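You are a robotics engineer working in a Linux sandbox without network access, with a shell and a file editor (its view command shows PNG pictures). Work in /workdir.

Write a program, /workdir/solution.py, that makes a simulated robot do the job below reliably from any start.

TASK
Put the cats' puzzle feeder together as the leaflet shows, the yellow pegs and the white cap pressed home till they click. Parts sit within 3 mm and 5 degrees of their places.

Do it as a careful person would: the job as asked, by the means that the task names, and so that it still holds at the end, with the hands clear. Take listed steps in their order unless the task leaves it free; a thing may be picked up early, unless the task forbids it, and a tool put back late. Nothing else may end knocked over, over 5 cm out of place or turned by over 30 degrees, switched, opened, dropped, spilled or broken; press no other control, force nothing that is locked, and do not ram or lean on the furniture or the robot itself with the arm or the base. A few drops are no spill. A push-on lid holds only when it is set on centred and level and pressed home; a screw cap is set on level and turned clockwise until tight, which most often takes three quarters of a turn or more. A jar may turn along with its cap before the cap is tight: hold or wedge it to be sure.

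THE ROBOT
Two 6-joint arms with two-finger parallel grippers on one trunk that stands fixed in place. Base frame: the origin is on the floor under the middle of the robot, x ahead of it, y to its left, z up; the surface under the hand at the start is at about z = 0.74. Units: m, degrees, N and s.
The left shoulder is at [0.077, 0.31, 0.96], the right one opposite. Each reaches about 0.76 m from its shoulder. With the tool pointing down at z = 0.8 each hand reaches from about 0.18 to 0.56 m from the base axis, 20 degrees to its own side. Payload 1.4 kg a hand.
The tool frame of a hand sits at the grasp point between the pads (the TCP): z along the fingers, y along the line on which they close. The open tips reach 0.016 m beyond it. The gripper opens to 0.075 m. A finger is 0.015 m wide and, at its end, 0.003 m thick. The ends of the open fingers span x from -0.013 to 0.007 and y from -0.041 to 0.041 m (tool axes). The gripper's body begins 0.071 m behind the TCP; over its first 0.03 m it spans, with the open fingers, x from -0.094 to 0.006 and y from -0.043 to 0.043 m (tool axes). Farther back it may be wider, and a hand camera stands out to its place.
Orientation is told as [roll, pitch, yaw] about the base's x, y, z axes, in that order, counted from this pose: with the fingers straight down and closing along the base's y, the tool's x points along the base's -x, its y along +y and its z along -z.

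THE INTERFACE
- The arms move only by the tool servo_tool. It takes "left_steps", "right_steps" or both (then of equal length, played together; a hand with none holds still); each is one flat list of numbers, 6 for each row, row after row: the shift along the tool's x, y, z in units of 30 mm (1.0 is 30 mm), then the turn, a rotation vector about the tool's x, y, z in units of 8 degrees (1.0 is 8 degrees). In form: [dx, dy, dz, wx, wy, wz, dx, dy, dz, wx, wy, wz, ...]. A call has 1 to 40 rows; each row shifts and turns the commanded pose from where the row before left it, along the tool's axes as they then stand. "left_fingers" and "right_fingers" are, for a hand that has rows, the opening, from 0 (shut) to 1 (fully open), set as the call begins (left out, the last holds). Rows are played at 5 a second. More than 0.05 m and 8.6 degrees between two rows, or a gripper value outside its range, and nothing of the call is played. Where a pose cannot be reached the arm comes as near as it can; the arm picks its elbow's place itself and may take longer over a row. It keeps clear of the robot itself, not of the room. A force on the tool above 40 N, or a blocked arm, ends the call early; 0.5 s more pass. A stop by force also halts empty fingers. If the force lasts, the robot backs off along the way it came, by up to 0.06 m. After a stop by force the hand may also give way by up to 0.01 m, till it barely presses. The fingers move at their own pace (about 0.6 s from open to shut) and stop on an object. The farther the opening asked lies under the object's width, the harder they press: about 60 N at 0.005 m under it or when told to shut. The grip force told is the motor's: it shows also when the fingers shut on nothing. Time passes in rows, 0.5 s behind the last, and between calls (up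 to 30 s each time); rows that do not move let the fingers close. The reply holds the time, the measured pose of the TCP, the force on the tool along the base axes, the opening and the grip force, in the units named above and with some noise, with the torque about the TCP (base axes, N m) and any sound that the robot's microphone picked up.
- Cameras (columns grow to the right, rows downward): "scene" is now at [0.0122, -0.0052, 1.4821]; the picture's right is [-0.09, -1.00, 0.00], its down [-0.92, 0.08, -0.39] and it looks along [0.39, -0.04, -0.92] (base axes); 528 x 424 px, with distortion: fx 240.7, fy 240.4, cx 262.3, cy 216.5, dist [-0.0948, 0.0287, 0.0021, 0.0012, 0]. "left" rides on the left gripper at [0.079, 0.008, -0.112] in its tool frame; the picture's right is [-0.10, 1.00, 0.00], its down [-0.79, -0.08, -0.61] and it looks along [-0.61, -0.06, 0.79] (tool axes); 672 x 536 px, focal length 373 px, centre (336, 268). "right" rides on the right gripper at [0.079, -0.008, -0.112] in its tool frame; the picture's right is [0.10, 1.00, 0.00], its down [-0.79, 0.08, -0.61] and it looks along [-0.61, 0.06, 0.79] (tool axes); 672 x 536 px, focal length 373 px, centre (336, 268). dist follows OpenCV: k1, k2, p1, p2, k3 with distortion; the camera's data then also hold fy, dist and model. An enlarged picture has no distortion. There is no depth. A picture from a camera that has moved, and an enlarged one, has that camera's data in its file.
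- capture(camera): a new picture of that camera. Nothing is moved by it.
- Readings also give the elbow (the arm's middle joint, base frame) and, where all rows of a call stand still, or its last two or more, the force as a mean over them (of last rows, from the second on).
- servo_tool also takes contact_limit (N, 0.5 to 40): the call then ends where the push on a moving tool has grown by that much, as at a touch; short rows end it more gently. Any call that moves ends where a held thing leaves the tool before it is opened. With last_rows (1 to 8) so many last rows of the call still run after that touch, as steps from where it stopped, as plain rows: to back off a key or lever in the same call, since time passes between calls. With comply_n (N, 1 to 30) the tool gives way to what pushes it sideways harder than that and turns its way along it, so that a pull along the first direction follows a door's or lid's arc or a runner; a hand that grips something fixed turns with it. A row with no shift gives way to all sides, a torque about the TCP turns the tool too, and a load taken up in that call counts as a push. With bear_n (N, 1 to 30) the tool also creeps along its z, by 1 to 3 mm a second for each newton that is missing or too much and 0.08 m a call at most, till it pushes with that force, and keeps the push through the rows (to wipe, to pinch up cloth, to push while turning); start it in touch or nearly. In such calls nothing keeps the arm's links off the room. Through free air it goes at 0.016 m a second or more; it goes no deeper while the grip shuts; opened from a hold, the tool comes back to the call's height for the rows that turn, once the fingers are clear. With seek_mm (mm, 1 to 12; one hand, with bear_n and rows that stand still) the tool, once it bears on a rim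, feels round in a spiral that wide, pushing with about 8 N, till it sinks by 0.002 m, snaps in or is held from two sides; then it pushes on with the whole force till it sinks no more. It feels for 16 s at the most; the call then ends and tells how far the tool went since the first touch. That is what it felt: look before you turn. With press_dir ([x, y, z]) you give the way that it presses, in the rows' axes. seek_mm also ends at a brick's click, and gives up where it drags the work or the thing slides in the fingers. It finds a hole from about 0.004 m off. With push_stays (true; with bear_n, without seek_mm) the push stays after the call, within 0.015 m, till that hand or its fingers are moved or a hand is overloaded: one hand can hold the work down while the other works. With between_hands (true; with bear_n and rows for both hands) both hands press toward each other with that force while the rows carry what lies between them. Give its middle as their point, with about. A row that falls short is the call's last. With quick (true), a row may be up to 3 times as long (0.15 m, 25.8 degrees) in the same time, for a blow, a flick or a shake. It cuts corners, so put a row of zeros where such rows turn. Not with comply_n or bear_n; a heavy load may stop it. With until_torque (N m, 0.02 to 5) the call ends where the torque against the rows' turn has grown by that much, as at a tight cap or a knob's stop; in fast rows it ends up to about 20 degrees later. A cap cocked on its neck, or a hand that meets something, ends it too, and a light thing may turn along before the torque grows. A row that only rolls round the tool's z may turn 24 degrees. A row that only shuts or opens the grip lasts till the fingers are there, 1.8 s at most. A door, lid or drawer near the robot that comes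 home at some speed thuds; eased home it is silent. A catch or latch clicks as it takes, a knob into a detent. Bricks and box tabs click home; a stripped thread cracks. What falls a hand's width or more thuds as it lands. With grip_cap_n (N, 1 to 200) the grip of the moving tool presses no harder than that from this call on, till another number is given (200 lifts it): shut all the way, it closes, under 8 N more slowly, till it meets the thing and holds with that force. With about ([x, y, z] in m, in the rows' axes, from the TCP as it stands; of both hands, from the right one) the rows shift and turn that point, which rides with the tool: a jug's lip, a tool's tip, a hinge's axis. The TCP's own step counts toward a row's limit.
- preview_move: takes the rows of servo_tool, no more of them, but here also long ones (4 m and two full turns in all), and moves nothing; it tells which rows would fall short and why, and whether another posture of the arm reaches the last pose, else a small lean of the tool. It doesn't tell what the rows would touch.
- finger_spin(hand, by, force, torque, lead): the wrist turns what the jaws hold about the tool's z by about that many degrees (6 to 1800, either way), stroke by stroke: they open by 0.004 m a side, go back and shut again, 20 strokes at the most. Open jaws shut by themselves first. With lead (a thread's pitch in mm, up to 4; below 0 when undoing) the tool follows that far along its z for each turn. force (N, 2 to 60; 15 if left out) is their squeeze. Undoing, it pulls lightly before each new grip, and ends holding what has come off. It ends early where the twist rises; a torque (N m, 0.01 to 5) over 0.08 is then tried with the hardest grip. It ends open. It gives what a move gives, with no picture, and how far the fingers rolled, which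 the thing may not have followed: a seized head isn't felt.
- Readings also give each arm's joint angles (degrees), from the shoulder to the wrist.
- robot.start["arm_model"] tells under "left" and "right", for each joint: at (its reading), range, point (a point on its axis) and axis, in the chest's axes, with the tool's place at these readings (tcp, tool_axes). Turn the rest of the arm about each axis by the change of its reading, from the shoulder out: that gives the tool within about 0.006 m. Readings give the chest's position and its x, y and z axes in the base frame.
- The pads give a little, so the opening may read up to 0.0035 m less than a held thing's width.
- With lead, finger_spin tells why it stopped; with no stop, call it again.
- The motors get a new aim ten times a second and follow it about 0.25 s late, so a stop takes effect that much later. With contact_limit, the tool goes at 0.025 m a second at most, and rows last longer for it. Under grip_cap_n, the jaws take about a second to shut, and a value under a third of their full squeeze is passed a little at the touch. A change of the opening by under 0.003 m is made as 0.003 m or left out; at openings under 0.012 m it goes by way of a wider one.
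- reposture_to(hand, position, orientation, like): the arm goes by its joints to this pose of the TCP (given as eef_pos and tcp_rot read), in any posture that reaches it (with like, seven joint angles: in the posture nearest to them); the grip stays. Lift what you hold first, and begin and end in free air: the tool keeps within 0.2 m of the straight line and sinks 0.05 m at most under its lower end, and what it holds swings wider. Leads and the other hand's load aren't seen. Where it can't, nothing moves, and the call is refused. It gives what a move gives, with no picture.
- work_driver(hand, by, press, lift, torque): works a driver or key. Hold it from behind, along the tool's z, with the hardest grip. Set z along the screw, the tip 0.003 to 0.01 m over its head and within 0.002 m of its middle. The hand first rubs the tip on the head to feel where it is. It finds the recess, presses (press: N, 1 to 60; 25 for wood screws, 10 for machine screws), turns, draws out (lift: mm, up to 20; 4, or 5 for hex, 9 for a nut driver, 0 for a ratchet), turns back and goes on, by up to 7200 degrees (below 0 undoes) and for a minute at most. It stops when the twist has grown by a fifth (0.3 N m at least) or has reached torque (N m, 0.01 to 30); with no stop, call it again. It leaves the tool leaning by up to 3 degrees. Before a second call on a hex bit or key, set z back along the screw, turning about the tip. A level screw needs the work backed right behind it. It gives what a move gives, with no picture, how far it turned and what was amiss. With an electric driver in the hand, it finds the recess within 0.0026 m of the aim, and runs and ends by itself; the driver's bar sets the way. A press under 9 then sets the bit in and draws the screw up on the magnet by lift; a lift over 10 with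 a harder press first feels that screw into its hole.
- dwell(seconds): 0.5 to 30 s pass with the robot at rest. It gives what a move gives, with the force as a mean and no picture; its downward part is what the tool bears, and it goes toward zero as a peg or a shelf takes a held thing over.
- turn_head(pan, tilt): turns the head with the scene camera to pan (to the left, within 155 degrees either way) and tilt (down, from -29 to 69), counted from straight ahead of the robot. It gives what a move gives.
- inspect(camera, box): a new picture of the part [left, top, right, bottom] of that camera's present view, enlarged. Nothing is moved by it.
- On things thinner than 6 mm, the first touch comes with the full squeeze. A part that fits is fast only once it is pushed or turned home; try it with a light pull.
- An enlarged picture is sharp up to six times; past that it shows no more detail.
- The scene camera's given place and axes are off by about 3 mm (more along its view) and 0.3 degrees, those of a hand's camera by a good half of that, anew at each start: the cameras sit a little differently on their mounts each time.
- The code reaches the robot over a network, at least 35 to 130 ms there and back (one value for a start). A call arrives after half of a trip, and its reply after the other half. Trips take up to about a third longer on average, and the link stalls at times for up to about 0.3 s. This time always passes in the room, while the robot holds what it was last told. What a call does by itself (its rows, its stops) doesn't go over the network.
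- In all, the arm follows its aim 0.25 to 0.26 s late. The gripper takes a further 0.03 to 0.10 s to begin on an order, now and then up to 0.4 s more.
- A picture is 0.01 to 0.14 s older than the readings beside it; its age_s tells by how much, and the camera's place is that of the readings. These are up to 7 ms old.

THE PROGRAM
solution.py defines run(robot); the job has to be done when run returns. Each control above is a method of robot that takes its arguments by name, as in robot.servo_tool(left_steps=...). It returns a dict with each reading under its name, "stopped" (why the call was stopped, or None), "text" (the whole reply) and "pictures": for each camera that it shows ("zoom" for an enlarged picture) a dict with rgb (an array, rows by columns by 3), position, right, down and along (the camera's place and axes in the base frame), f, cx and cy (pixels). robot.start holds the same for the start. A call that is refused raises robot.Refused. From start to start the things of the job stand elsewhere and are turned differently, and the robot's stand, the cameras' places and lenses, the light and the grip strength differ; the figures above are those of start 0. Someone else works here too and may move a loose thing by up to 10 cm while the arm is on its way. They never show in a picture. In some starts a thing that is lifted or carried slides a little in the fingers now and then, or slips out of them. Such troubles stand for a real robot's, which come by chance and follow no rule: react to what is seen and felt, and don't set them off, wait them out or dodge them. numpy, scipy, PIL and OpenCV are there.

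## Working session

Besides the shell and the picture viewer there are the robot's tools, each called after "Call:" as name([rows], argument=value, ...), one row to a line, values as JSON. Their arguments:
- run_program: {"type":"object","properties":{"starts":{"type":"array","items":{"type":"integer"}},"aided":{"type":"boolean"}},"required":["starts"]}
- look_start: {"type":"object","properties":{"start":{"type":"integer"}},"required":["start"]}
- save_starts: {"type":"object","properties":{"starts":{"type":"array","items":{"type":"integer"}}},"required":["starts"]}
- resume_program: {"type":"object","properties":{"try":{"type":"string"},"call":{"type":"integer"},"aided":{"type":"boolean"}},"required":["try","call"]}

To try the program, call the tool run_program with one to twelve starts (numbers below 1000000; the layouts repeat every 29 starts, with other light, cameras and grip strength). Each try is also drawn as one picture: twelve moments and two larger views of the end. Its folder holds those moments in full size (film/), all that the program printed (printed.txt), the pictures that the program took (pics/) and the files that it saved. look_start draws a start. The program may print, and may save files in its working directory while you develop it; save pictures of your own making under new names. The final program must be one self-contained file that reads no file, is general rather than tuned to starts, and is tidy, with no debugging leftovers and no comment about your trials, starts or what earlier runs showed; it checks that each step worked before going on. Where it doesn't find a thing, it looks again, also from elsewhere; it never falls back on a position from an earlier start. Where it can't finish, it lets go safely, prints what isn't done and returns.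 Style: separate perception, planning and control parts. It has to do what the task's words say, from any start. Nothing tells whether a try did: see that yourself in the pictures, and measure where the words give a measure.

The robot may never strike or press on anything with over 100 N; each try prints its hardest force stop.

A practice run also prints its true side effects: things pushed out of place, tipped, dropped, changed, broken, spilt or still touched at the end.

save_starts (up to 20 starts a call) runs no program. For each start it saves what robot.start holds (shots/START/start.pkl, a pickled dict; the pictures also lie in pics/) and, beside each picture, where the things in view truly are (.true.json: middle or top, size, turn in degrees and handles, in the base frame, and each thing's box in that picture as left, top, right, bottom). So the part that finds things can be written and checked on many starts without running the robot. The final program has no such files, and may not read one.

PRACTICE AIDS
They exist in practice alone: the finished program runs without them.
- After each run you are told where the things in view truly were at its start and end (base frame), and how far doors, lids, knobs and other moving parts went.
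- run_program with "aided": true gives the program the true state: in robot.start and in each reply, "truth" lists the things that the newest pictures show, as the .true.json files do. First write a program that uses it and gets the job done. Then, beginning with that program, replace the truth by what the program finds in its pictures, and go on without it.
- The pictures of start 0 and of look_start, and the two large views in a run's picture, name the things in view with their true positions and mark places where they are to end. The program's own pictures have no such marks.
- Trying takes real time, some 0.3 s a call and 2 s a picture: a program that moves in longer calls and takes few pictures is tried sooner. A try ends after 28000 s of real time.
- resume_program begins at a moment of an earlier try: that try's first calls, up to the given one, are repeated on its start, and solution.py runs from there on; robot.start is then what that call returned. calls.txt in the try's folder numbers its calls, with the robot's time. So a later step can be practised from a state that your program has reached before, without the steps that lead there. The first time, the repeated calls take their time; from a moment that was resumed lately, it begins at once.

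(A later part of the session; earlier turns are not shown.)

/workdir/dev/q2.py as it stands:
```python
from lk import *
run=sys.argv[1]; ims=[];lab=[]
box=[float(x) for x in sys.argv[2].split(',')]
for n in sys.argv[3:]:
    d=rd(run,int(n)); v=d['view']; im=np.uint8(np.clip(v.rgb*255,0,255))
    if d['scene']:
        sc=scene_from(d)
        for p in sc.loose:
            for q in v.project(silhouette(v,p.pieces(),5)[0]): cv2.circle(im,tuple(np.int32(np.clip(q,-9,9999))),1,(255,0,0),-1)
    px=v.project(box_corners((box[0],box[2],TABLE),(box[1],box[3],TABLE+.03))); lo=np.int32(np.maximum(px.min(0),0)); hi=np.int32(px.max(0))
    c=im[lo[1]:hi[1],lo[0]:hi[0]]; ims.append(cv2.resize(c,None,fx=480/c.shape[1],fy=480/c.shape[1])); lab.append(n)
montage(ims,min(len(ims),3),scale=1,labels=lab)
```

Call:
run_program(starts=[15,16,17,18,19,20,21,22,23,24,25,26])

```text
start 15: the program ran to its end; ended at 1139 s after 932 calls; force stops 0; side effects: none; picture: runs/027_start15/film.png
truly, at the start (base frame, m): puzzle board middle [0.501, -0.063, 0.773], turned -150.0 degrees; treat cup middle [0.478, 0.17, 0.764], turned 100.0 degrees; cup lid middle [0.326, 0.282, 0.754], turned 180.0 degrees; treat cup middle [0.525, 0.364, 0.758], turned 84.0 degrees; cup lid middle [0.589, 0.223, 0.76], turned -87.0 degrees; treat cup middle [0.628, 0.362, 0.758], turned -110.0 degrees; cup lid middle [0.566, 0.289, 0.76], turned 8.0 degrees; paw tunnel middle [0.678, -0.423, 0.777], turned -49.0 degrees; paddle spinner middle [0.576, -0.483, 0.76], turned 102.0 degrees; puzzle peg middle [0.407, -0.353, 0.747], turned 165.0 degrees; puzzle peg middle [0.482, -0.531, 0.753], turned 13.0 degrees; puzzle peg middle [0.602, -0.39, 0.777], turned 2.0 degrees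; puzzle peg middle [0.725, -0.501, 0.748], turned -17.0 degrees; axle cap middle [0.37, -0.471, 0.749], turned 133.0 degrees; spinner board middle [0.573, -0.443, 0.75], turned -88.0 degrees
truly, at the end (base frame, m): puzzle board middle [0.369, -0.058, 0.773], turned -168.0 degrees; treat cup middle [0.381, -0.111, 0.77], turned 97.0 degrees; cup lid middle [0.292, -0.13, 0.795], turned 96.0 degrees; treat cup middle [0.293, -0.131, 0.77], turned 27.0 degrees; cup lid middle [0.469, -0.092, 0.795], turned -108.0 degrees; treat cup middle [0.47, -0.093, 0.77], turned -139.0 degrees; cup lid middle [0.38, -0.11, 0.795], turned 16.0 degrees; paw tunnel middle [0.456, 0.01, 0.784], turned 12.0 degrees; paddle spinner middle [0.575, -0.483, 0.76], turned 102.0 degrees; puzzle peg middle [0.341, -0.041, 0.783], turned -63.0 degrees; puzzle peg middle [0.392, -0.031, 0.783], turned -33.0 degrees; puzzle peg middle [0.382, 0.021, 0.783], turned 152.0 degrees; puzzle peg middle [0.725, -0.501, 0.748], turned -17.0 degrees; axle cap middle [0.37, -0.471, 0.749], turned 133.0 degrees
Setback: the right arm was stopped: stopped in row 17 (right hand): the held thing left the tool; the commanded pose is now the measured one
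Setback: the right arm was stopped: stopped in row 24 (right hand): the held thing left the tool; the commanded pose is now the measured one
Setback: the cup can't be seated as it is held
Setback: the right fingers shut to 0.0000 m instead of 0.0160 m
Setback: the right fingers shut to 0.0102 m instead of 0.0160 m
Setback: it isn't clear how the peg lies
Setback: the right arm doesn't reach that far
Setback: no peg can be reached
Setback: no peg can be reached
Setback: no peg can be reached
Setback: no peg can be reached
Setback: no peg can be reached
Setback: no peg can be reached
Setback: no peg can be reached
Setback: no peg can be reached
Setback: no peg can be reached
Setback: no peg can be reached
Setback: no peg can be reached
Not seated: 1 x peg, 1 x spinner, 1 x cap

start 16: the program ran to its end; ended at 870 s after 744 calls; force stops 0; side effects: none; picture: runs/027_start16/film.png
truly, at the start (base frame, m): puzzle board middle [0.468, 0.069, 0.773], turned 10.0 degrees; treat cup middle [0.354, 0.287, 0.758], turned -146.0 degrees; cup lid middle [0.303, 0.427, 0.754], turned -167.0 degrees; treat cup middle [0.485, 0.398, 0.764], turned 8.0 degrees; cup lid middle [0.46, 0.514, 0.754], turned 105.0 degrees; treat cup middle [0.613, 0.335, 0.764], turned -90.0 degrees; paw tunnel middle [0.657, -0.194, 0.77], turned -4.0 degrees; paddle spinner middle [0.508, -0.349, 0.76], turned -120.0 degrees; puzzle peg middle [0.342, -0.235, 0.747], turned 104.0 degrees; puzzle peg middle [0.604, -0.171, 0.747], turned -120.0 degrees; puzzle peg middle [0.652, -0.366, 0.753], turned 93.0 degrees; puzzle peg middle [0.495, -0.175, 0.748], turned -94.0 degrees; axle cap middle [0.323, -0.312, 0.749], turned 167.0 degrees; cup board middle [0.53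, 0.375, 0.743], turned -90.0 degrees; spinner board middle [0.53, -0.285, 0.75], turned -90.0 degrees
truly, at the end (base frame, m): puzzle board middle [0.397, 0.048, 0.773], turned -8.0 degrees; treat cup middle [0.404, 0.103, 0.77], turned -179.0 degrees; cup lid middle [0.405, 0.103, 0.795], turned 115.0 degrees; treat cup middle [0.493, 0.09, 0.77], turned -42.0 degrees; cup lid middle [0.493, 0.09, 0.795], turned 42.0 degrees; treat cup middle [0.316, 0.115, 0.77], turned -135.0 degrees; cup lid middle [0.316, 0.114, 0.795], turned -33.0 degrees; paw tunnel middle [0.291, 0.014, 0.784], turned -8.0 degrees; paddle spinner middle [0.487, -0.011, 0.78], turned -143.0 degrees; puzzle peg middle [0.41, -0.029, 0.783], turned 57.0 degrees; puzzle peg middle [0.359, -0.022, 0.783], turned 99.0 degrees; puzzle peg middle [0.366, 0.03, 0.784], turned -131.0 degrees; puzzle peg middle [0.418, 0.023, 0.783], turned 61.0 degrees; axle cap middle [0.488, -0.011, 0.805], turned -55.0 degrees
The feeder is put together.

start 17: the program ran to its end; ended at 880 s after 748 calls; force stops 1, the hardest at 40 N; side effects: none; picture: runs/027_start17/film.png
truly, at the start (base frame, m): puzzle board middle [0.466, -0.01, 0.773], turned 36.0 degrees; treat cup middle [0.396, 0.277, 0.762], turned 135.0 degrees; cup lid middle [0.39, 0.431, 0.754], turned 12.0 degrees; treat cup middle [0.469, 0.301, 0.764], turned 85.0 degrees; cup lid middle [0.626, 0.354, 0.76], turned -128.0 degrees; treat cup middle [0.516, 0.417, 0.762], turned 67.0 degrees; cup lid middle [0.594, 0.472, 0.754], turned 99.0 degrees; paw tunnel middle [0.665, -0.391, 0.77], turned -74.0 degrees; paddle spinner middle [0.515, -0.37, 0.76], turned -45.0 degrees; puzzle peg middle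 [0.335, -0.308, 0.747], turned 141.0 degrees; puzzle peg middle [0.687, -0.295, 0.747], turned -6.0 degrees; puzzle peg middle [0.537, -0.234, 0.747], turned 79.0 degrees; puzzle peg middle [0.62, -0.283, 0.777], turned 0.0 degrees; axle cap middle [0.301, -0.367, 0.749], turned -138.0 degrees; cup board middle [0.53, 0.325, 0.743], turned -90.0 degrees; spinner board middle [0.53, -0.335, 0.75], turned -90.0 degrees
truly, at the end (base frame, m): puzzle board middle [0.356, -0.002, 0.773], turned 76.0 degrees; treat cup middle [0.302, 0.012, 0.77], turned 89.0 degrees; cup lid middle [0.282, -0.077, 0.795], turned -65.0 degrees; treat cup middle [0.281, -0.077, 0.77], turned 26.0 degrees; cup lid middle [0.323, 0.1, 0.795], turned 170.0 degrees; treat cup middle [0.323, 0.099, 0.77], turned -30.0 degrees; cup lid middle [0.301, 0.012, 0.795], turned 27.0 degrees; paw tunnel middle [0.378, -0.11, 0.784], turned -104.0 degrees; paddle spinner middle [0.424, 0.082, 0.78], turned 31.0 degrees; puzzle peg middle [0.421, -0.047, 0.783], turned -98.0 degrees; puzzle peg middle [0.383, 0.016, 0.783], turned 95.0 degrees; puzzle peg middle [0.433, 0.003, 0.783], turned -85.0 degrees; puzzle peg middle [0.371, -0.035, 0.783], turned 145.0 degrees; axle cap middle [0.424, 0.082, 0.805], turned -64.0 degrees
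Setback: the left arm was stopped: stopped in row 1 (left hand): the force on the tool passed its limit at 40 N (the readings are from after the stop); the commanded pose is now the measured one
Setback: the lid has moved
The feeder is put together.

start 18: the program ran to its end; ended at 1186 s after 1029 calls; force stops 4, the hardest at 41 N; side effects: none; picture: runs/027_start18/film.png
truly, at the start (base frame, m): puzzle board middle [0.444, 0.036, 0.773], turned 85.0 degrees; treat cup middle [0.36, 0.284, 0.758], turned -11.0 degrees; cup lid middle [0.411, 0.378, 0.76], turned 145.0 degrees; treat cup middle [0.508, 0.295, 0.764], turned -110.0 degrees; cup lid middle [0.511, 0.466, 0.754], turned -71.0 degrees; treat cup middle [0.616, 0.295, 0.764], turned -89.0 degrees; cup lid middle [0.596, 0.369, 0.76], turned 171.0 degrees; paw tunnel middle [0.712, -0.445, 0.768], turned 67.0 degrees; paddle spinner middle [0.521, -0.401, 0.76], turned 31.0 degrees; puzzle peg middle [0.371, -0.317, 0.747], turned 136.0 degrees; puzzle peg middle [0.525, -0.241, 0.747], turned 98.0 degrees; puzzle peg middle [0.578, -0.242, 0.747], turned 102.0 degrees; puzzle peg middle [0.605, -0.265, 0.753], turned 94.0 degrees; axle cap middle [0.445, -0.378, 0.755], turned 0.0 degrees; spinner board middle [0.541, -0.343, 0.75], turned -90.0 degrees
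truly, at the end (base frame, m): puzzle board middle [0.33, -0.002, 0.773], turned 116.0 degrees; treat cup middle [0.321, -0.108, 0.77], turned -64.0 degrees; cup lid middle [0.28, -0.026, 0.795], turned 80.0 degrees; treat cup middle [0.281, -0.027, 0.77], turned -165.0 degrees; cup lid middle [0.321, -0.108, 0.795], turned -140.0 degrees; treat cup middle [0.24, 0.055, 0.77], turned 139.0 degrees; cup lid middle [0.24, 0.056, 0.795], turned 81.0 degrees; paw tunnel middle [0.417, -0.071, 0.784], turned 116.0 degrees; paddle spinner middle [0.328, 0.106, 0.78], turned 71.0 degrees; puzzle peg middle [0.409, 0.005, 0.784], turned -151.0 degrees; puzzle peg middle [0.362, -0.018, 0.783], turned -117.0 degrees; puzzle peg middle [0.386, 0.052, 0.784], turned -109.0 degrees; puzzle peg middle [0.339, 0.029, 0.783], turned -97.0 degrees; axle cap middle [0.328, 0.106, 0.805], turned 84.0 degrees
Setback: the peg hasn't clicked
Setback: the peg hasn't clicked
Setback: the fingers have landed on something beside the peg
Setback: the right fingers shut to 0.0000 m instead of 0.0160 m
Setback: the peg hasn't clicked
Setback: the peg hasn't clicked
Setback: the left hand doesn't see the board where it was
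Setback: the peg hasn't clicked
The feeder is put together.

start 19: the program ran to its end; ended at 1016 s after 833 calls; force stops 0; side effects: none; picture: runs/027_start19/film.png
truly, at the start (base frame, m): puzzle board middle [0.471, 0.076, 0.773], turned 38.0 degrees; treat cup middle [0.303, 0.321, 0.758], turned 19.0 degrees; cup lid middle [0.373, 0.445, 0.754], turned -107.0 degrees; treat cup middle [0.467, 0.499, 0.758], turned 165.0 degrees; treat cup middle [0.572, 0.332, 0.764], turned -7.0 degrees; cup lid middle [0.552, 0.492, 0.754], turned 19.0 degrees; paw tunnel middle [0.666, -0.373, 0.767], turned 44.0 degrees; paddle spinner middle [0.521, -0.328, 0.76], turned -41.0 degrees; puzzle peg middle [0.346, -0.218, 0.747], turned -123.0 degrees; puzzle peg middle [0.603, -0.268, 0.753], turned -81.0 degrees; puzzle peg middle [0.522, -0.214, 0.753], turned -80.0 degrees; puzzle peg middle [0.671, -0.239, 0.75], turned 82.0 degrees; axle cap middle [0.302, -0.316, 0.749], turned -13.0 degrees; cup board middle [0.53, 0.375, 0.743], turned -90.0 degrees; spinner board middle [0.534, -0.292, 0.75], turned -86.0 degrees
truly, at the end (base frame, m): puzzle board middle [0.379, -0.019, 0.773], turned 9.0 degrees; treat cup middle [0.281, 0.022, 0.77], turned -62.0 degrees; cup lid middle [0.458, 0.05, 0.795], turned -169.0 degrees; treat cup middle [0.459, 0.05, 0.77], turned 99.0 degrees; cup lid middle [0.28, 0.022, 0.795], turned 141.0 degrees; treat cup middle [0.371, 0.036, 0.77], turned -61.0 degrees; cup lid middle [0.37, 0.037, 0.795], turned -17.0 degrees; paw tunnel middle [0.288, -0.082, 0.784], turned 9.0 degrees; paddle spinner middle [0.483, -0.049, 0.78], turned -35.0 degrees; puzzle peg middle [0.415, -0.088,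 0.783], turned -79.0 degrees; puzzle peg middle [0.406, -0.037, 0.783], turned -27.0 degrees; puzzle peg middle [0.363, -0.097, 0.783], turned -2.0 degrees; puzzle peg middle [0.355, -0.046, 0.783], turned -87.0 degrees; axle cap middle [0.483, -0.049, 0.805], turned 71.0 degrees
Setback: there is no way on with the peg
The feeder is put together.

start 20: the program ran to its end; ended at 838 s after 708 calls; force stops 0; side effects: none; picture: runs/027_start20/film.png
truly, at the start (base frame, m): puzzle board middle [0.446, 0.077, 0.773], turned 84.0 degrees; treat cup middle [0.271, 0.275, 0.758], turned -101.0 degrees; cup lid middle [0.434, 0.464, 0.759], turned -109.0 degrees; treat cup middle [0.53, 0.335, 0.764], turned -90.0 degrees; cup lid middle [0.536, 0.518, 0.754], turned 41.0 degrees; treat cup middle [0.613, 0.335, 0.764], turned -90.0 degrees; cup lid middle [0.629, 0.404, 0.76], turned -177.0 degrees; paw tunnel middle [0.61, -0.32, 0.777], turned -90.0 degrees; paddle spinner middle [0.515, -0.32, 0.76], turned -45.0 degrees; puzzle peg middle [0.368, -0.23, 0.747], turned 130.0 degrees; puzzle peg middle [0.549, -0.18, 0.747], turned 65.0 degrees; puzzle peg middle [0.499, -0.177, 0.747], turned -98.0 degrees; puzzle peg middle [0.644, -0.269, 0.753], turned -109.0 degrees; axle cap middle [0.431, -0.303, 0.755], turned 46.0 degrees; spinner board middle [0.53, -0.285, 0.75], turned -90.0 degrees; cup board middle [0.53, 0.375, 0.743], turned -90.0 degrees
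truly, at the end (base frame, m): puzzle board middle [0.342, 0.013, 0.773], turned 96.0 degrees; treat cup middle [0.287, 0.007, 0.77], turned -97.0 degrees; cup lid middle [0.287, 0.007, 0.795], turned 128.0 degrees; treat cup middle [0.297, -0.082, 0.77], turned -145.0 degrees; cup lid middle [0.297, -0.081, 0.795], turned -40.0 degrees; treat cup middle [0.276, 0.097, 0.77], turned 131.0 degrees; cup lid middle [0.276, 0.098, 0.795], turned 46.0 degrees; paw tunnel middle [0.4, -0.081, 0.784], turned -84.0 degrees; paddle spinner middle [0.376, 0.116, 0.78], turned -38.0 degrees; puzzle peg middle [0.418, -0.006, 0.783], turned 0.0 degrees; puzzle peg middle [0.367, -0.012, 0.783], turned 131.0 degrees; puzzle peg middle [0.413, 0.045, 0.783], turned -158.0 degrees; puzzle peg middle [0.361, 0.039, 0.783], turned -17.0 degrees; axle cap middle [0.377, 0.116, 0.805], turned 62.0 degrees
Setback: no peg can be reached
Setback: no peg can be reached
The feeder is put together.

start 21: the program ran to its end; ended at 579 s after 488 calls; force stops 0; side effects: none; picture: runs/027_start21/film.png
truly, at the start (base frame, m): puzzle board middle [0.513, -0.135, 0.773], turned 33.0 degrees; treat cup middle [0.457, 0.111, 0.764], turned 150.0 degrees; cup lid middle [0.325, 0.248, 0.754], turned -156.0 degrees; treat cup middle [0.47, 0.324, 0.758], turned 167.0 degrees; cup lid middle [0.584, 0.325, 0.754], turned 173.0 degrees; treat cup middle [0.615, 0.129, 0.764], turned -92.0 degrees; cup lid middle [0.539, 0.191, 0.76], turned -121.0 degrees; paw tunnel middle [0.671, -0.572, 0.771], turned 45.0 degrees; paddle spinner middle [0.508, -0.533, 0.76], turned -49.0 degrees; puzzle peg middle [0.38, -0.396, 0.747], turned -68.0 degrees; puzzle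 peg middle [0.645, -0.474, 0.753], turned 106.0 degrees; puzzle peg middle [0.607, -0.403, 0.747], turned 60.0 degrees; puzzle peg middle [0.645, -0.427, 0.753], turned -158.0 degrees; axle cap middle [0.429, -0.527, 0.755], turned -4.0 degrees; spinner board middle [0.526, -0.499, 0.75], turned -94.0 degrees; cup board middle [0.533, 0.171, 0.743], turned -92.0 degrees
truly, at the end (base frame, m): puzzle board middle [0.366, -0.042, 0.773], turned -10.0 degrees; treat cup middle [0.375, 0.013, 0.77], turned 130.0 degrees; cup lid middle [0.286, 0.03, 0.795], turned 162.0 degrees; treat cup middle [0.463, -0.003, 0.77], turned 119.0 degrees; cup lid middle [0.463, -0.002, 0.795], turned 122.0 degrees; treat cup middle [0.286, 0.029, 0.77], turned -158.0 degrees; cup lid middle [0.374, 0.013, 0.795], turned -159.0 degrees; paw tunnel middle [0.706, -0.661, 0.766], turned 27.0 degrees; paddle spinner middle [0.508, -0.533, 0.76], turned -49.0 degrees; puzzle peg middle [0.38, -0.396, 0.747], turned -68.0 degrees; puzzle peg middle [0.645, -0.474, 0.753], turned 106.0 degrees; puzzle peg middle [0.607, -0.403, 0.747], turned 60.0 degrees; puzzle peg middle [0.645, -0.427, 0.753], turned -158.0 degrees; axle cap middle [0.429, -0.527, 0.755], turned -4.0 degrees
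Setback: the tunnel slipped out
Setback: no tunnel can be reached
Setback: no tunnel can be reached
Setback: no tunnel can be reached
Setback: no tunnel can be reached
Setback: no tunnel can be reached
Setback: no tunnel can be reached
Setback: no tunnel can be reached
Setback: no tunnel can be reached
Setback: no tunnel can be reached
Setback: no tunnel can be reached
Not seated: 1 x tunnel, 4 x peg, 1 x spinner, 1 x cap

start 22: the program ran to its end; ended at 827 s after 682 calls; force stops 0; side effects: none; picture: runs/027_start22/film.png
truly, at the start (base frame, m): puzzle board middle [0.504, 0.099, 0.773], turned 5.0 degrees; treat cup middle [0.31, 0.27, 0.758], turned -97.0 degrees; cup lid middle [0.3, 0.454, 0.754], turned -162.0 degrees; cup lid middle [0.617, 0.505, 0.754], turned 110.0 degrees; cup lid middle [0.491, 0.522, 0.754], turned 118.0 degrees; paw tunnel middle [0.632, -0.387, 0.767], turned -175.0 degrees; paddle spinner middle [0.43, -0.337, 0.76], turned 97.0 degrees; puzzle peg middle [0.343, -0.238, 0.747], turned -109.0 degrees; puzzle peg middle [0.598, -0.266, 0.753], turned -72.0 degrees; puzzle peg middle [0.685, -0.27, 0.747], turned 156.0 degrees; puzzle peg middle [0.556, -0.208, 0.753], turned -104.0 degrees; axle cap middle [0.27, -0.301, 0.749], turned -17.0 degrees; spinner board middle [0.525, -0.283, 0.75], turned -92.0 degrees; cup board middle [0.53, 0.375, 0.743], turned -90.0 degrees
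truly, at the end (base frame, m): puzzle board middle [0.412, 0.042, 0.773], turned -27.0 degrees; treat cup middle [0.437, 0.091, 0.77], turned -88.0 degrees; cup lid middle [0.437, 0.092, 0.795], turned 121.0 degrees; treat cup middle [0.517, 0.051, 0.77], turned -112.0 degrees; cup lid middle [0.356, 0.132, 0.795], turned 101.0 degrees; treat cup middle [0.356, 0.133, 0.77], turned 156.0 degrees; cup lid middle [0.516, 0.051, 0.795], turned 71.0 degrees; paw tunnel middle [0.3, 0.044, 0.784], turned 153.0 degrees; paddle spinner middle [0.478, -0.043, 0.78], turned -161.0 degrees; puzzle peg middle [0.4, -0.035, 0.783], turned -42.0 degrees; puzzle peg middle [0.377, 0.035, 0.783], turned 9.0 degrees; puzzle peg middle [0.354, -0.011, 0.783], turned 74.0 degrees; puzzle peg middle [0.424, 0.012, 0.783], turned -157.0 degrees; axle cap middle [0.479, -0.043, 0.805], turned 137.0 degrees
Setback: the cup has moved
Setback: the right fingers shut to 0.0000 m instead of 0.0150 m
The feeder is put together.

start 23: the program ran to its end; ended at 1419 s after 1203 calls; force stops 0; side effects: none; picture: runs/027_start23/film.png
truly, at the start (base frame, m): puzzle board middle [0.473, -0.167, 0.773], turned 158.0 degrees; treat cup middle [0.464, 0.237, 0.764], turned 26.0 degrees; cup lid middle [0.306, 0.317, 0.754], turned 139.0 degrees; treat cup middle [0.539, 0.267, 0.764], turned 20.0 degrees; cup lid middle [0.462, 0.35, 0.754], turned -130.0 degrees; treat cup middle [0.574, 0.356, 0.758], turned -164.0 degrees; cup lid middle [0.618, 0.221, 0.76], turned -58.0 degrees; paw tunnel middle [0.61, -0.47, 0.777], turned -90.0 degrees; paddle spinner middle [0.5, -0.456, 0.76], turned -81.0 degrees; puzzle peg middle [0.416, -0.361, 0.754],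 turned -51.0 degrees; puzzle peg middle [0.395, -0.499, 0.752], turned -106.0 degrees; puzzle peg middle [0.619, -0.355, 0.753], turned -97.0 degrees; puzzle peg middle [0.609, -0.416, 0.753], turned -108.0 degrees; axle cap middle [0.29, -0.449, 0.749], turned -31.0 degrees; cup board middle [0.53, 0.225, 0.743], turned -90.0 degrees; spinner board middle [0.53, -0.435, 0.75], turned -90.0 degrees
truly, at the end (base frame, m): puzzle board middle [0.365, -0.052, 0.773], turned 122.0 degrees; treat cup middle [0.32, -0.081, 0.77], turned -85.0 degrees; cup lid middle [0.306, 0.317, 0.754], turned 139.0 degrees; treat cup middle [0.367, -0.158, 0.77], turned -31.0 degrees; cup lid middle [0.321, -0.081, 0.795], turned 169.0 degrees; treat cup middle [0.272, -0.004, 0.77], turned 134.0 degrees; cup lid middle [0.366, -0.157, 0.795], turned -107.0 degrees; paw tunnel middle [0.61, -0.47, 0.777], turned -90.0 degrees; paddle spinner middle [0.5, -0.456, 0.76], turned -81.0 degrees; puzzle peg middle [0.416, -0.361, 0.754], turned -51.0 degrees; puzzle peg middle [0.395, -0.499, 0.752], turned -106.0 degrees; puzzle peg middle [0.619, -0.355, 0.753], turned -97.0 degrees; puzzle peg middle [0.609, -0.416, 0.753], turned -108.0 degrees; axle cap middle [0.29, -0.449, 0.749], turned -31.0 degrees
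Setback: the right arm was stopped: stopped in row 17 (right hand): the held thing left the tool; the commanded pose is now the measured one
Setback: the right arm was stopped: stopped in row 22 (right hand): the held thing left the tool; the commanded pose is now the measured one
Setback: the cup doesn't go in
Setback: no lid is to be seen
Setback: no lid is to be seen
Setback: no lid is to be seen
Setback: no lid is to be seen
Setback: no lid is to be seen
Setback: no lid is to be seen
Setback: no lid is to be seen
Setback: no lid is to be seen
Setback: no lid is to be seen
Setback: no lid is to be seen
Setback: no lid is to be seen
Not seated: 1 x lid, 1 x tunnel, 4 x peg, 1 x spinner, 1 x cap

start 24: the program ran to its end; ended at 920 s after 783 calls; force stops 0; side effects: none; picture: runs/027_start24/film.png
truly, at the start (base frame, m): puzzle board middle [0.511, -0.071, 0.773], turned 147.0 degrees; treat cup middle [0.436, 0.187, 0.763], turned -165.0 degrees; cup lid middle [0.261, 0.347, 0.754], turned -133.0 degrees; treat cup middle [0.529, 0.233, 0.764], turned -91.0 degrees; cup lid middle [0.549, 0.418, 0.754], turned 92.0 degrees; treat cup middle [0.484, 0.312, 0.764], turned -84.0 degrees; cup lid middle [0.578, 0.314, 0.76], turned -179.0 degrees; paw tunnel middle [0.639, -0.487, 0.77], turned 145.0 degrees; paddle spinner middle [0.527, -0.495, 0.758], turned -78.0 degrees; puzzle peg middle [0.454, -0.362, 0.753], turned -82.0 degrees; puzzle peg middle [0.668, -0.379, 0.747], turned -3.0 degrees; puzzle peg middle [0.618, -0.278, 0.747], turned -95.0 degrees; puzzle peg middle [0.663, -0.287, 0.747], turned 26.0 degrees; axle cap middle [0.395, -0.407, 0.749], turned 14.0 degrees; cup board middle [0.529, 0.273, 0.743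], turned -91.0 degrees; spinner board middle [0.53, -0.385, 0.75], turned -90.0 degrees
truly, at the end (base frame, m): puzzle board middle [0.367, -0.029, 0.773], turned 118.0 degrees; treat cup middle [0.277, 0.025, 0.77], turned -140.0 degrees; cup lid middle [0.278, 0.026, 0.795], turned 111.0 degrees; treat cup middle [0.318, -0.054, 0.77], turned -133.0 degrees; cup lid middle [0.36, -0.134, 0.795], turned 29.0 degrees; treat cup middle [0.36, -0.135, 0.77], turned -132.0 degrees; cup lid middle [0.318, -0.053, 0.795], turned 123.0 degrees; paw tunnel middle [0.455, -0.095, 0.784], turned 118.0 degrees; paddle spinner middle [0.362, 0.079, 0.78], turned -18.0 degrees; puzzle peg middle [0.42, 0.027, 0.783], turned -140.0 degrees; puzzle peg middle [0.374, 0.003, 0.783], turned -108.0 degrees; puzzle peg middle [0.445, -0.02, 0.783], turned -159.0 degrees; puzzle peg middle [0.399, -0.044, 0.783], turned 163.0 degrees; axle cap middle [0.362, 0.079, 0.805], turned 87.0 degrees
The feeder is put together.

start 25: the program ran to its end; ended at 1408 s after 1169 calls; force stops 0; side effects: none; picture: runs/027_start25/film.png
truly, at the start (base frame, m): puzzle board middle [0.493, 0.032, 0.773], turned 144.0 degrees; treat cup middle [0.36, 0.282, 0.758], turned 132.0 degrees; cup lid middle [0.372, 0.405, 0.754], turned 148.0 degrees; treat cup middle [0.516, 0.312, 0.764], turned 120.0 degrees; cup lid middle [0.545, 0.473, 0.754], turned 61.0 degrees; treat cup middle [0.663, 0.285, 0.764], turned -90.0 degrees; cup lid middle [0.624, 0.472, 0.754], turned 74.0 degrees; paw tunnel middle [0.66, -0.37, 0.777], turned -90.0 degrees; paddle spinner middle [0.55, -0.415, 0.76], turned -93.0 degrees; puzzle peg middle [0.397, -0.263, 0.747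], turned 140.0 degrees; puzzle peg middle [0.724, -0.39, 0.748], turned -19.0 degrees; puzzle peg middle [0.678, -0.322, 0.754], turned -113.0 degrees; puzzle peg middle [0.483, -0.416, 0.753], turned 139.0 degrees; axle cap middle [0.485, -0.37, 0.755], turned 0.0 degrees; spinner board middle [0.58, -0.335, 0.75], turned -90.0 degrees; cup board middle [0.58, 0.325, 0.743], turned -90.0 degrees
truly, at the end (base frame, m): puzzle board middle [0.385, -0.008, 0.773], turned 116.0 degrees; treat cup middle [0.375, -0.112, 0.77], turned 77.0 degrees; cup lid middle [0.336, -0.031, 0.795], turned 89.0 degrees; treat cup middle [0.336, -0.031, 0.77], turned 75.0 degrees; cup lid middle [0.298, 0.05, 0.795], turned -6.0 degrees; treat cup middle [0.297, 0.05, 0.77], turned -159.0 degrees; cup lid middle [0.376, -0.112, 0.795], turned -20.0 degrees; paw tunnel middle [0.472, -0.078, 0.784], turned -64.0 degrees; paddle spinner middle [0.549, -0.415, 0.76], turned -93.0 degrees; puzzle peg middle [0.464, -0.001, 0.783], turned -59.0 degrees; puzzle peg middle [0.798, -0.412, 0.748], turned 137.0 degrees; puzzle peg middle [0.442, 0.045, 0.783], turned 31.0 degrees; puzzle peg middle [0.417, -0.024, 0.783], turned -60.0 degrees; axle cap middle [0.484, -0.369, 0.755], turned 1.0 degrees
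Setback: the cup can't be seated as it is held
Setback: the right arm doesn't reach that far
Setback: the right arm doesn't reach that far
Setback: the right fingers shut to 0.0000 m instead of 0.0160 m
Setback: the right fingers shut to 0.0000 m instead of 0.0150 m
Setback: no peg is to be seen
Setback: no peg is to be seen
Setback: no peg is to be seen
Setback: no peg is to be seen
Setback: no peg is to be seen
Setback: no peg is to be seen
Setback: no peg is to be seen
Not seated: 1 x peg, 1 x spinner, 1 x cap

start 26: the program ran to its end; ended at 847 s after 675 calls; force stops 0; side effects: none; picture: runs/027_start26/film.png
truly, at the start (base frame, m): puzzle board middle [0.495, -0.069, 0.773], turned -121.0 degrees; treat cup middle [0.461, 0.199, 0.764], turned -121.0 degrees; cup lid middle [0.337, 0.303, 0.754], turned -103.0 degrees; treat cup middle [0.446, 0.42, 0.758], turned 30.0 degrees; cup lid middle [0.566, 0.306, 0.76], turned 112.0 degrees; treat cup middle [0.583, 0.425, 0.758], turned -45.0 degrees; cup lid middle [0.542, 0.229, 0.76], turned 70.0 degrees; paw tunnel middle [0.613, -0.433, 0.777], turned -98.0 degrees; paddle spinner middle [0.512, -0.406, 0.76], turned -136.0 degrees; puzzle peg middle [0.338, -0.306, 0.747], turned -142.0 degrees; puzzle peg middle [0.619, -0.378, 0.753], turned -91.0 degrees; puzzle peg middle [0.601, -0.315, 0.753], turned 69.0 degrees; puzzle peg middle [0.635, -0.348, 0.777], turned -8.0 degrees; axle cap middle [0.421, -0.4, 0.755], turned 142.0 degrees; cup board middle [0.53, 0.275, 0.743], turned -90.0 degrees; spinner board middle [0.539, -0.387, 0.75], turned -98.0 degrees
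truly, at the end (base frame, m): puzzle board middle [0.357, -0.021, 0.773], turned -178.0 degrees; treat cup middle [0.359, -0.077, 0.77], turned 139.0 degrees; cup lid middle [0.359, -0.078, 0.795], turned 128.0 degrees; treat cup middle [0.45, -0.074, 0.77], turned -63.0 degrees; cup lid middle [0.27, -0.08, 0.795], turned 38.0 degrees; treat cup middle [0.27, -0.079, 0.77], turned -149.0 degrees; cup lid middle [0.451, -0.074, 0.795], turned 39.0 degrees; paw tunnel middle [0.456, 0.029, 0.784], turned 2.0 degrees; paddle spinner middle [0.258, 0.021, 0.78], turned -43.0 degrees; puzzle peg middle [0.385, 0.001, 0.783], turned -34.0 degrees; puzzle peg middle [0.332, 0.052, 0.783], turned 146.0 degrees; puzzle peg middle [0.333, 0.0, 0.783], turned -52.0 degrees; puzzle peg middle [0.383, 0.054, 0.783], turned 5.0 degrees; axle cap middle [0.258, 0.022, 0.805], turned -119.0 degrees
Setback: the right arm doesn't reach that far
The feeder is put together.
```

```bash
cd /workdir && cp -r src src_bak_027
grep -E "SETBACK|SURVEY|DRAG" runs/027_start23/log.txt | head -24 | cut -c1-140; echo; grep -n -B12 -A2 "slipped out" runs/027_start21/log.txt | cut -c1-170; cd dev; python3 q2.py 027_start23 .18,.7,-.05,.55 $(grep SURVEY ../runs/027_start23/log.txt | awk '{print $1}' | sed -n '1p;6p;14p' | tr '\n' ' ')
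```

```text
24 SURVEY real 52 cpu 13 sim 12 [476.1 -166.3] 157.95 seated 0 loose 11 trays 4
42 DRAG right r0.44 tilt0 spin55 lean0 m26 el73 42.60 [358.1 -14.0] 131.84
49 SETBACK the right arm was stopped: stopped in row 17 (right hand): the held thing left the tool; the commanded pose is now the measured o
60 SURVEY real 164 cpu 28 sim 87 [442.8 -120.3] 145.33 seated 0 loose 11 trays 4
60 DRAG right r0.46 tilt0 spin44 lean0 m18 el59 36.30 [358.8 -4.2] 135.78
67 SETBACK the right arm was stopped: stopped in row 22 (right hand): the held thing left the tool; the commanded pose is now the measured o
78 SURVEY real 227 cpu 42 sim 123 [410.2 -73.7] 139.48 seated 0 loose 11 trays 4
78 DRAG right r0.38 tilt0 spin23 lean0 m34 el90 42.60 [343.1 -33.0] 120.55
96 SURVEY real 285 cpu 55 sim 159 [369.0 -50.9] 121.79 seated 0 loose 11 trays 4
152 SURVEY real 381 cpu 68 sim 221 [369.0 -50.9] 121.80 seated 1 loose 10 trays 4
286 SETBACK the cup doesn't go in
314 SURVEY real 621 cpu 86 sim 361 [369.0 -50.9] 121.80 seated 1 loose 10 trays 4
341 SURVEY real 677 cpu 98 sim 404 [369.0 -51.0] 121.80 seated 1 loose 10 trays 4
379 SURVEY real 744 cpu 110 sim 445 [368.9 -50.9] 121.81 seated 2 loose 9 trays 4
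418 SURVEY real 814 cpu 122 sim 492 [369.0 -50.9] 121.79 seated 3 loose 8 trays 4
456 SURVEY real 882 cpu 131 sim 540 [369.1 -51.0] 121.81 seated 4 loose 7 trays 4
466 SURVEY real 905 cpu 139 sim 550 [368.4 -49.8] 121.82 seated 4 loose 7 trays 4
476 SURVEY real 939 cpu 148 sim 560 [369.4 -52.0] 121.81 seated 4 loose 7 trays 4
523 SURVEY real 1008 cpu 159 sim 611 [369.0 -51.0] 121.81 seated 5 loose 7 trays 4
533 SURVEY real 1033 cpu 167 sim 622 [368.4 -49.8] 121.82 seated 5 loose 7 trays 4
543 SURVEY real 1055 cpu 177 sim 632 [369.5 -52.0] 121.83 seated 5 loose 7 trays 4
573 SETBACK no lid is to be seen
583 SURVEY real 1117 cpu 189 sim 685 [369.0 -50.9] 121.82 seated 5 loose 7 trays 4
593 SURVEY real 1146 cpu 196 sim 697 [368.4 -49.8] 121.81 seated 5 loose 7 trays 4

230-378 finish lid [-0.2 1.2 -0.6] 0.72 0.96
231-387 SURVEY real 787 cpu 118 sim 485 [364.8 -36.7] -9.80 seated 6 loose 7 trays 4
232-387 PICK tunnel [669.8 -567.0 767.4] t 38.14 merit -2.31 right r0.64 tilt42 spin15 lean14 m11 el45 (25, -21, 2, -9, 0, 0, 10, 80, 0) w3+14 scoop0
233-390   part tunnel [3.2 1.6 3.0] turn 3.52 score 0.93
234-391     go r [-3.0 1.0 -12.2 | 0.6 1.1 0.6] w 16.70
235-392   check tunnel [1.2 -0.3 0.6] turn 0.71 score 0.89
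236-393     go r [2.6 -1.0 10.3 | -0.4 -0.9 0.1] w 16.70
237-394     go r [0.8 -0.2 2.2 | -0.1 -0.1 -0.1] w 16.70
238-394   reached r [0.8 -0.2 0.2 | 0.0 0.1 0.6] along -0.16
239-395   grip 5.10
240-396     go r [-3.9 0.7 -11.5 | 0.5 0.9 -0.3] w 4.80
241-397     ! ['stopped in row 2 (right hand): the held thing left the tool; the commanded pose is now the measured one'] stopped in row 2 (right hand): the held thing le
242:397 SETBACK the tunnel slipped out
243-398   let go z 101.71
244-408 SURVEY real 829 cpu 126 sim 515 [364.7 -36.7] -9.81 seated 6 loose 7 trays 4
```

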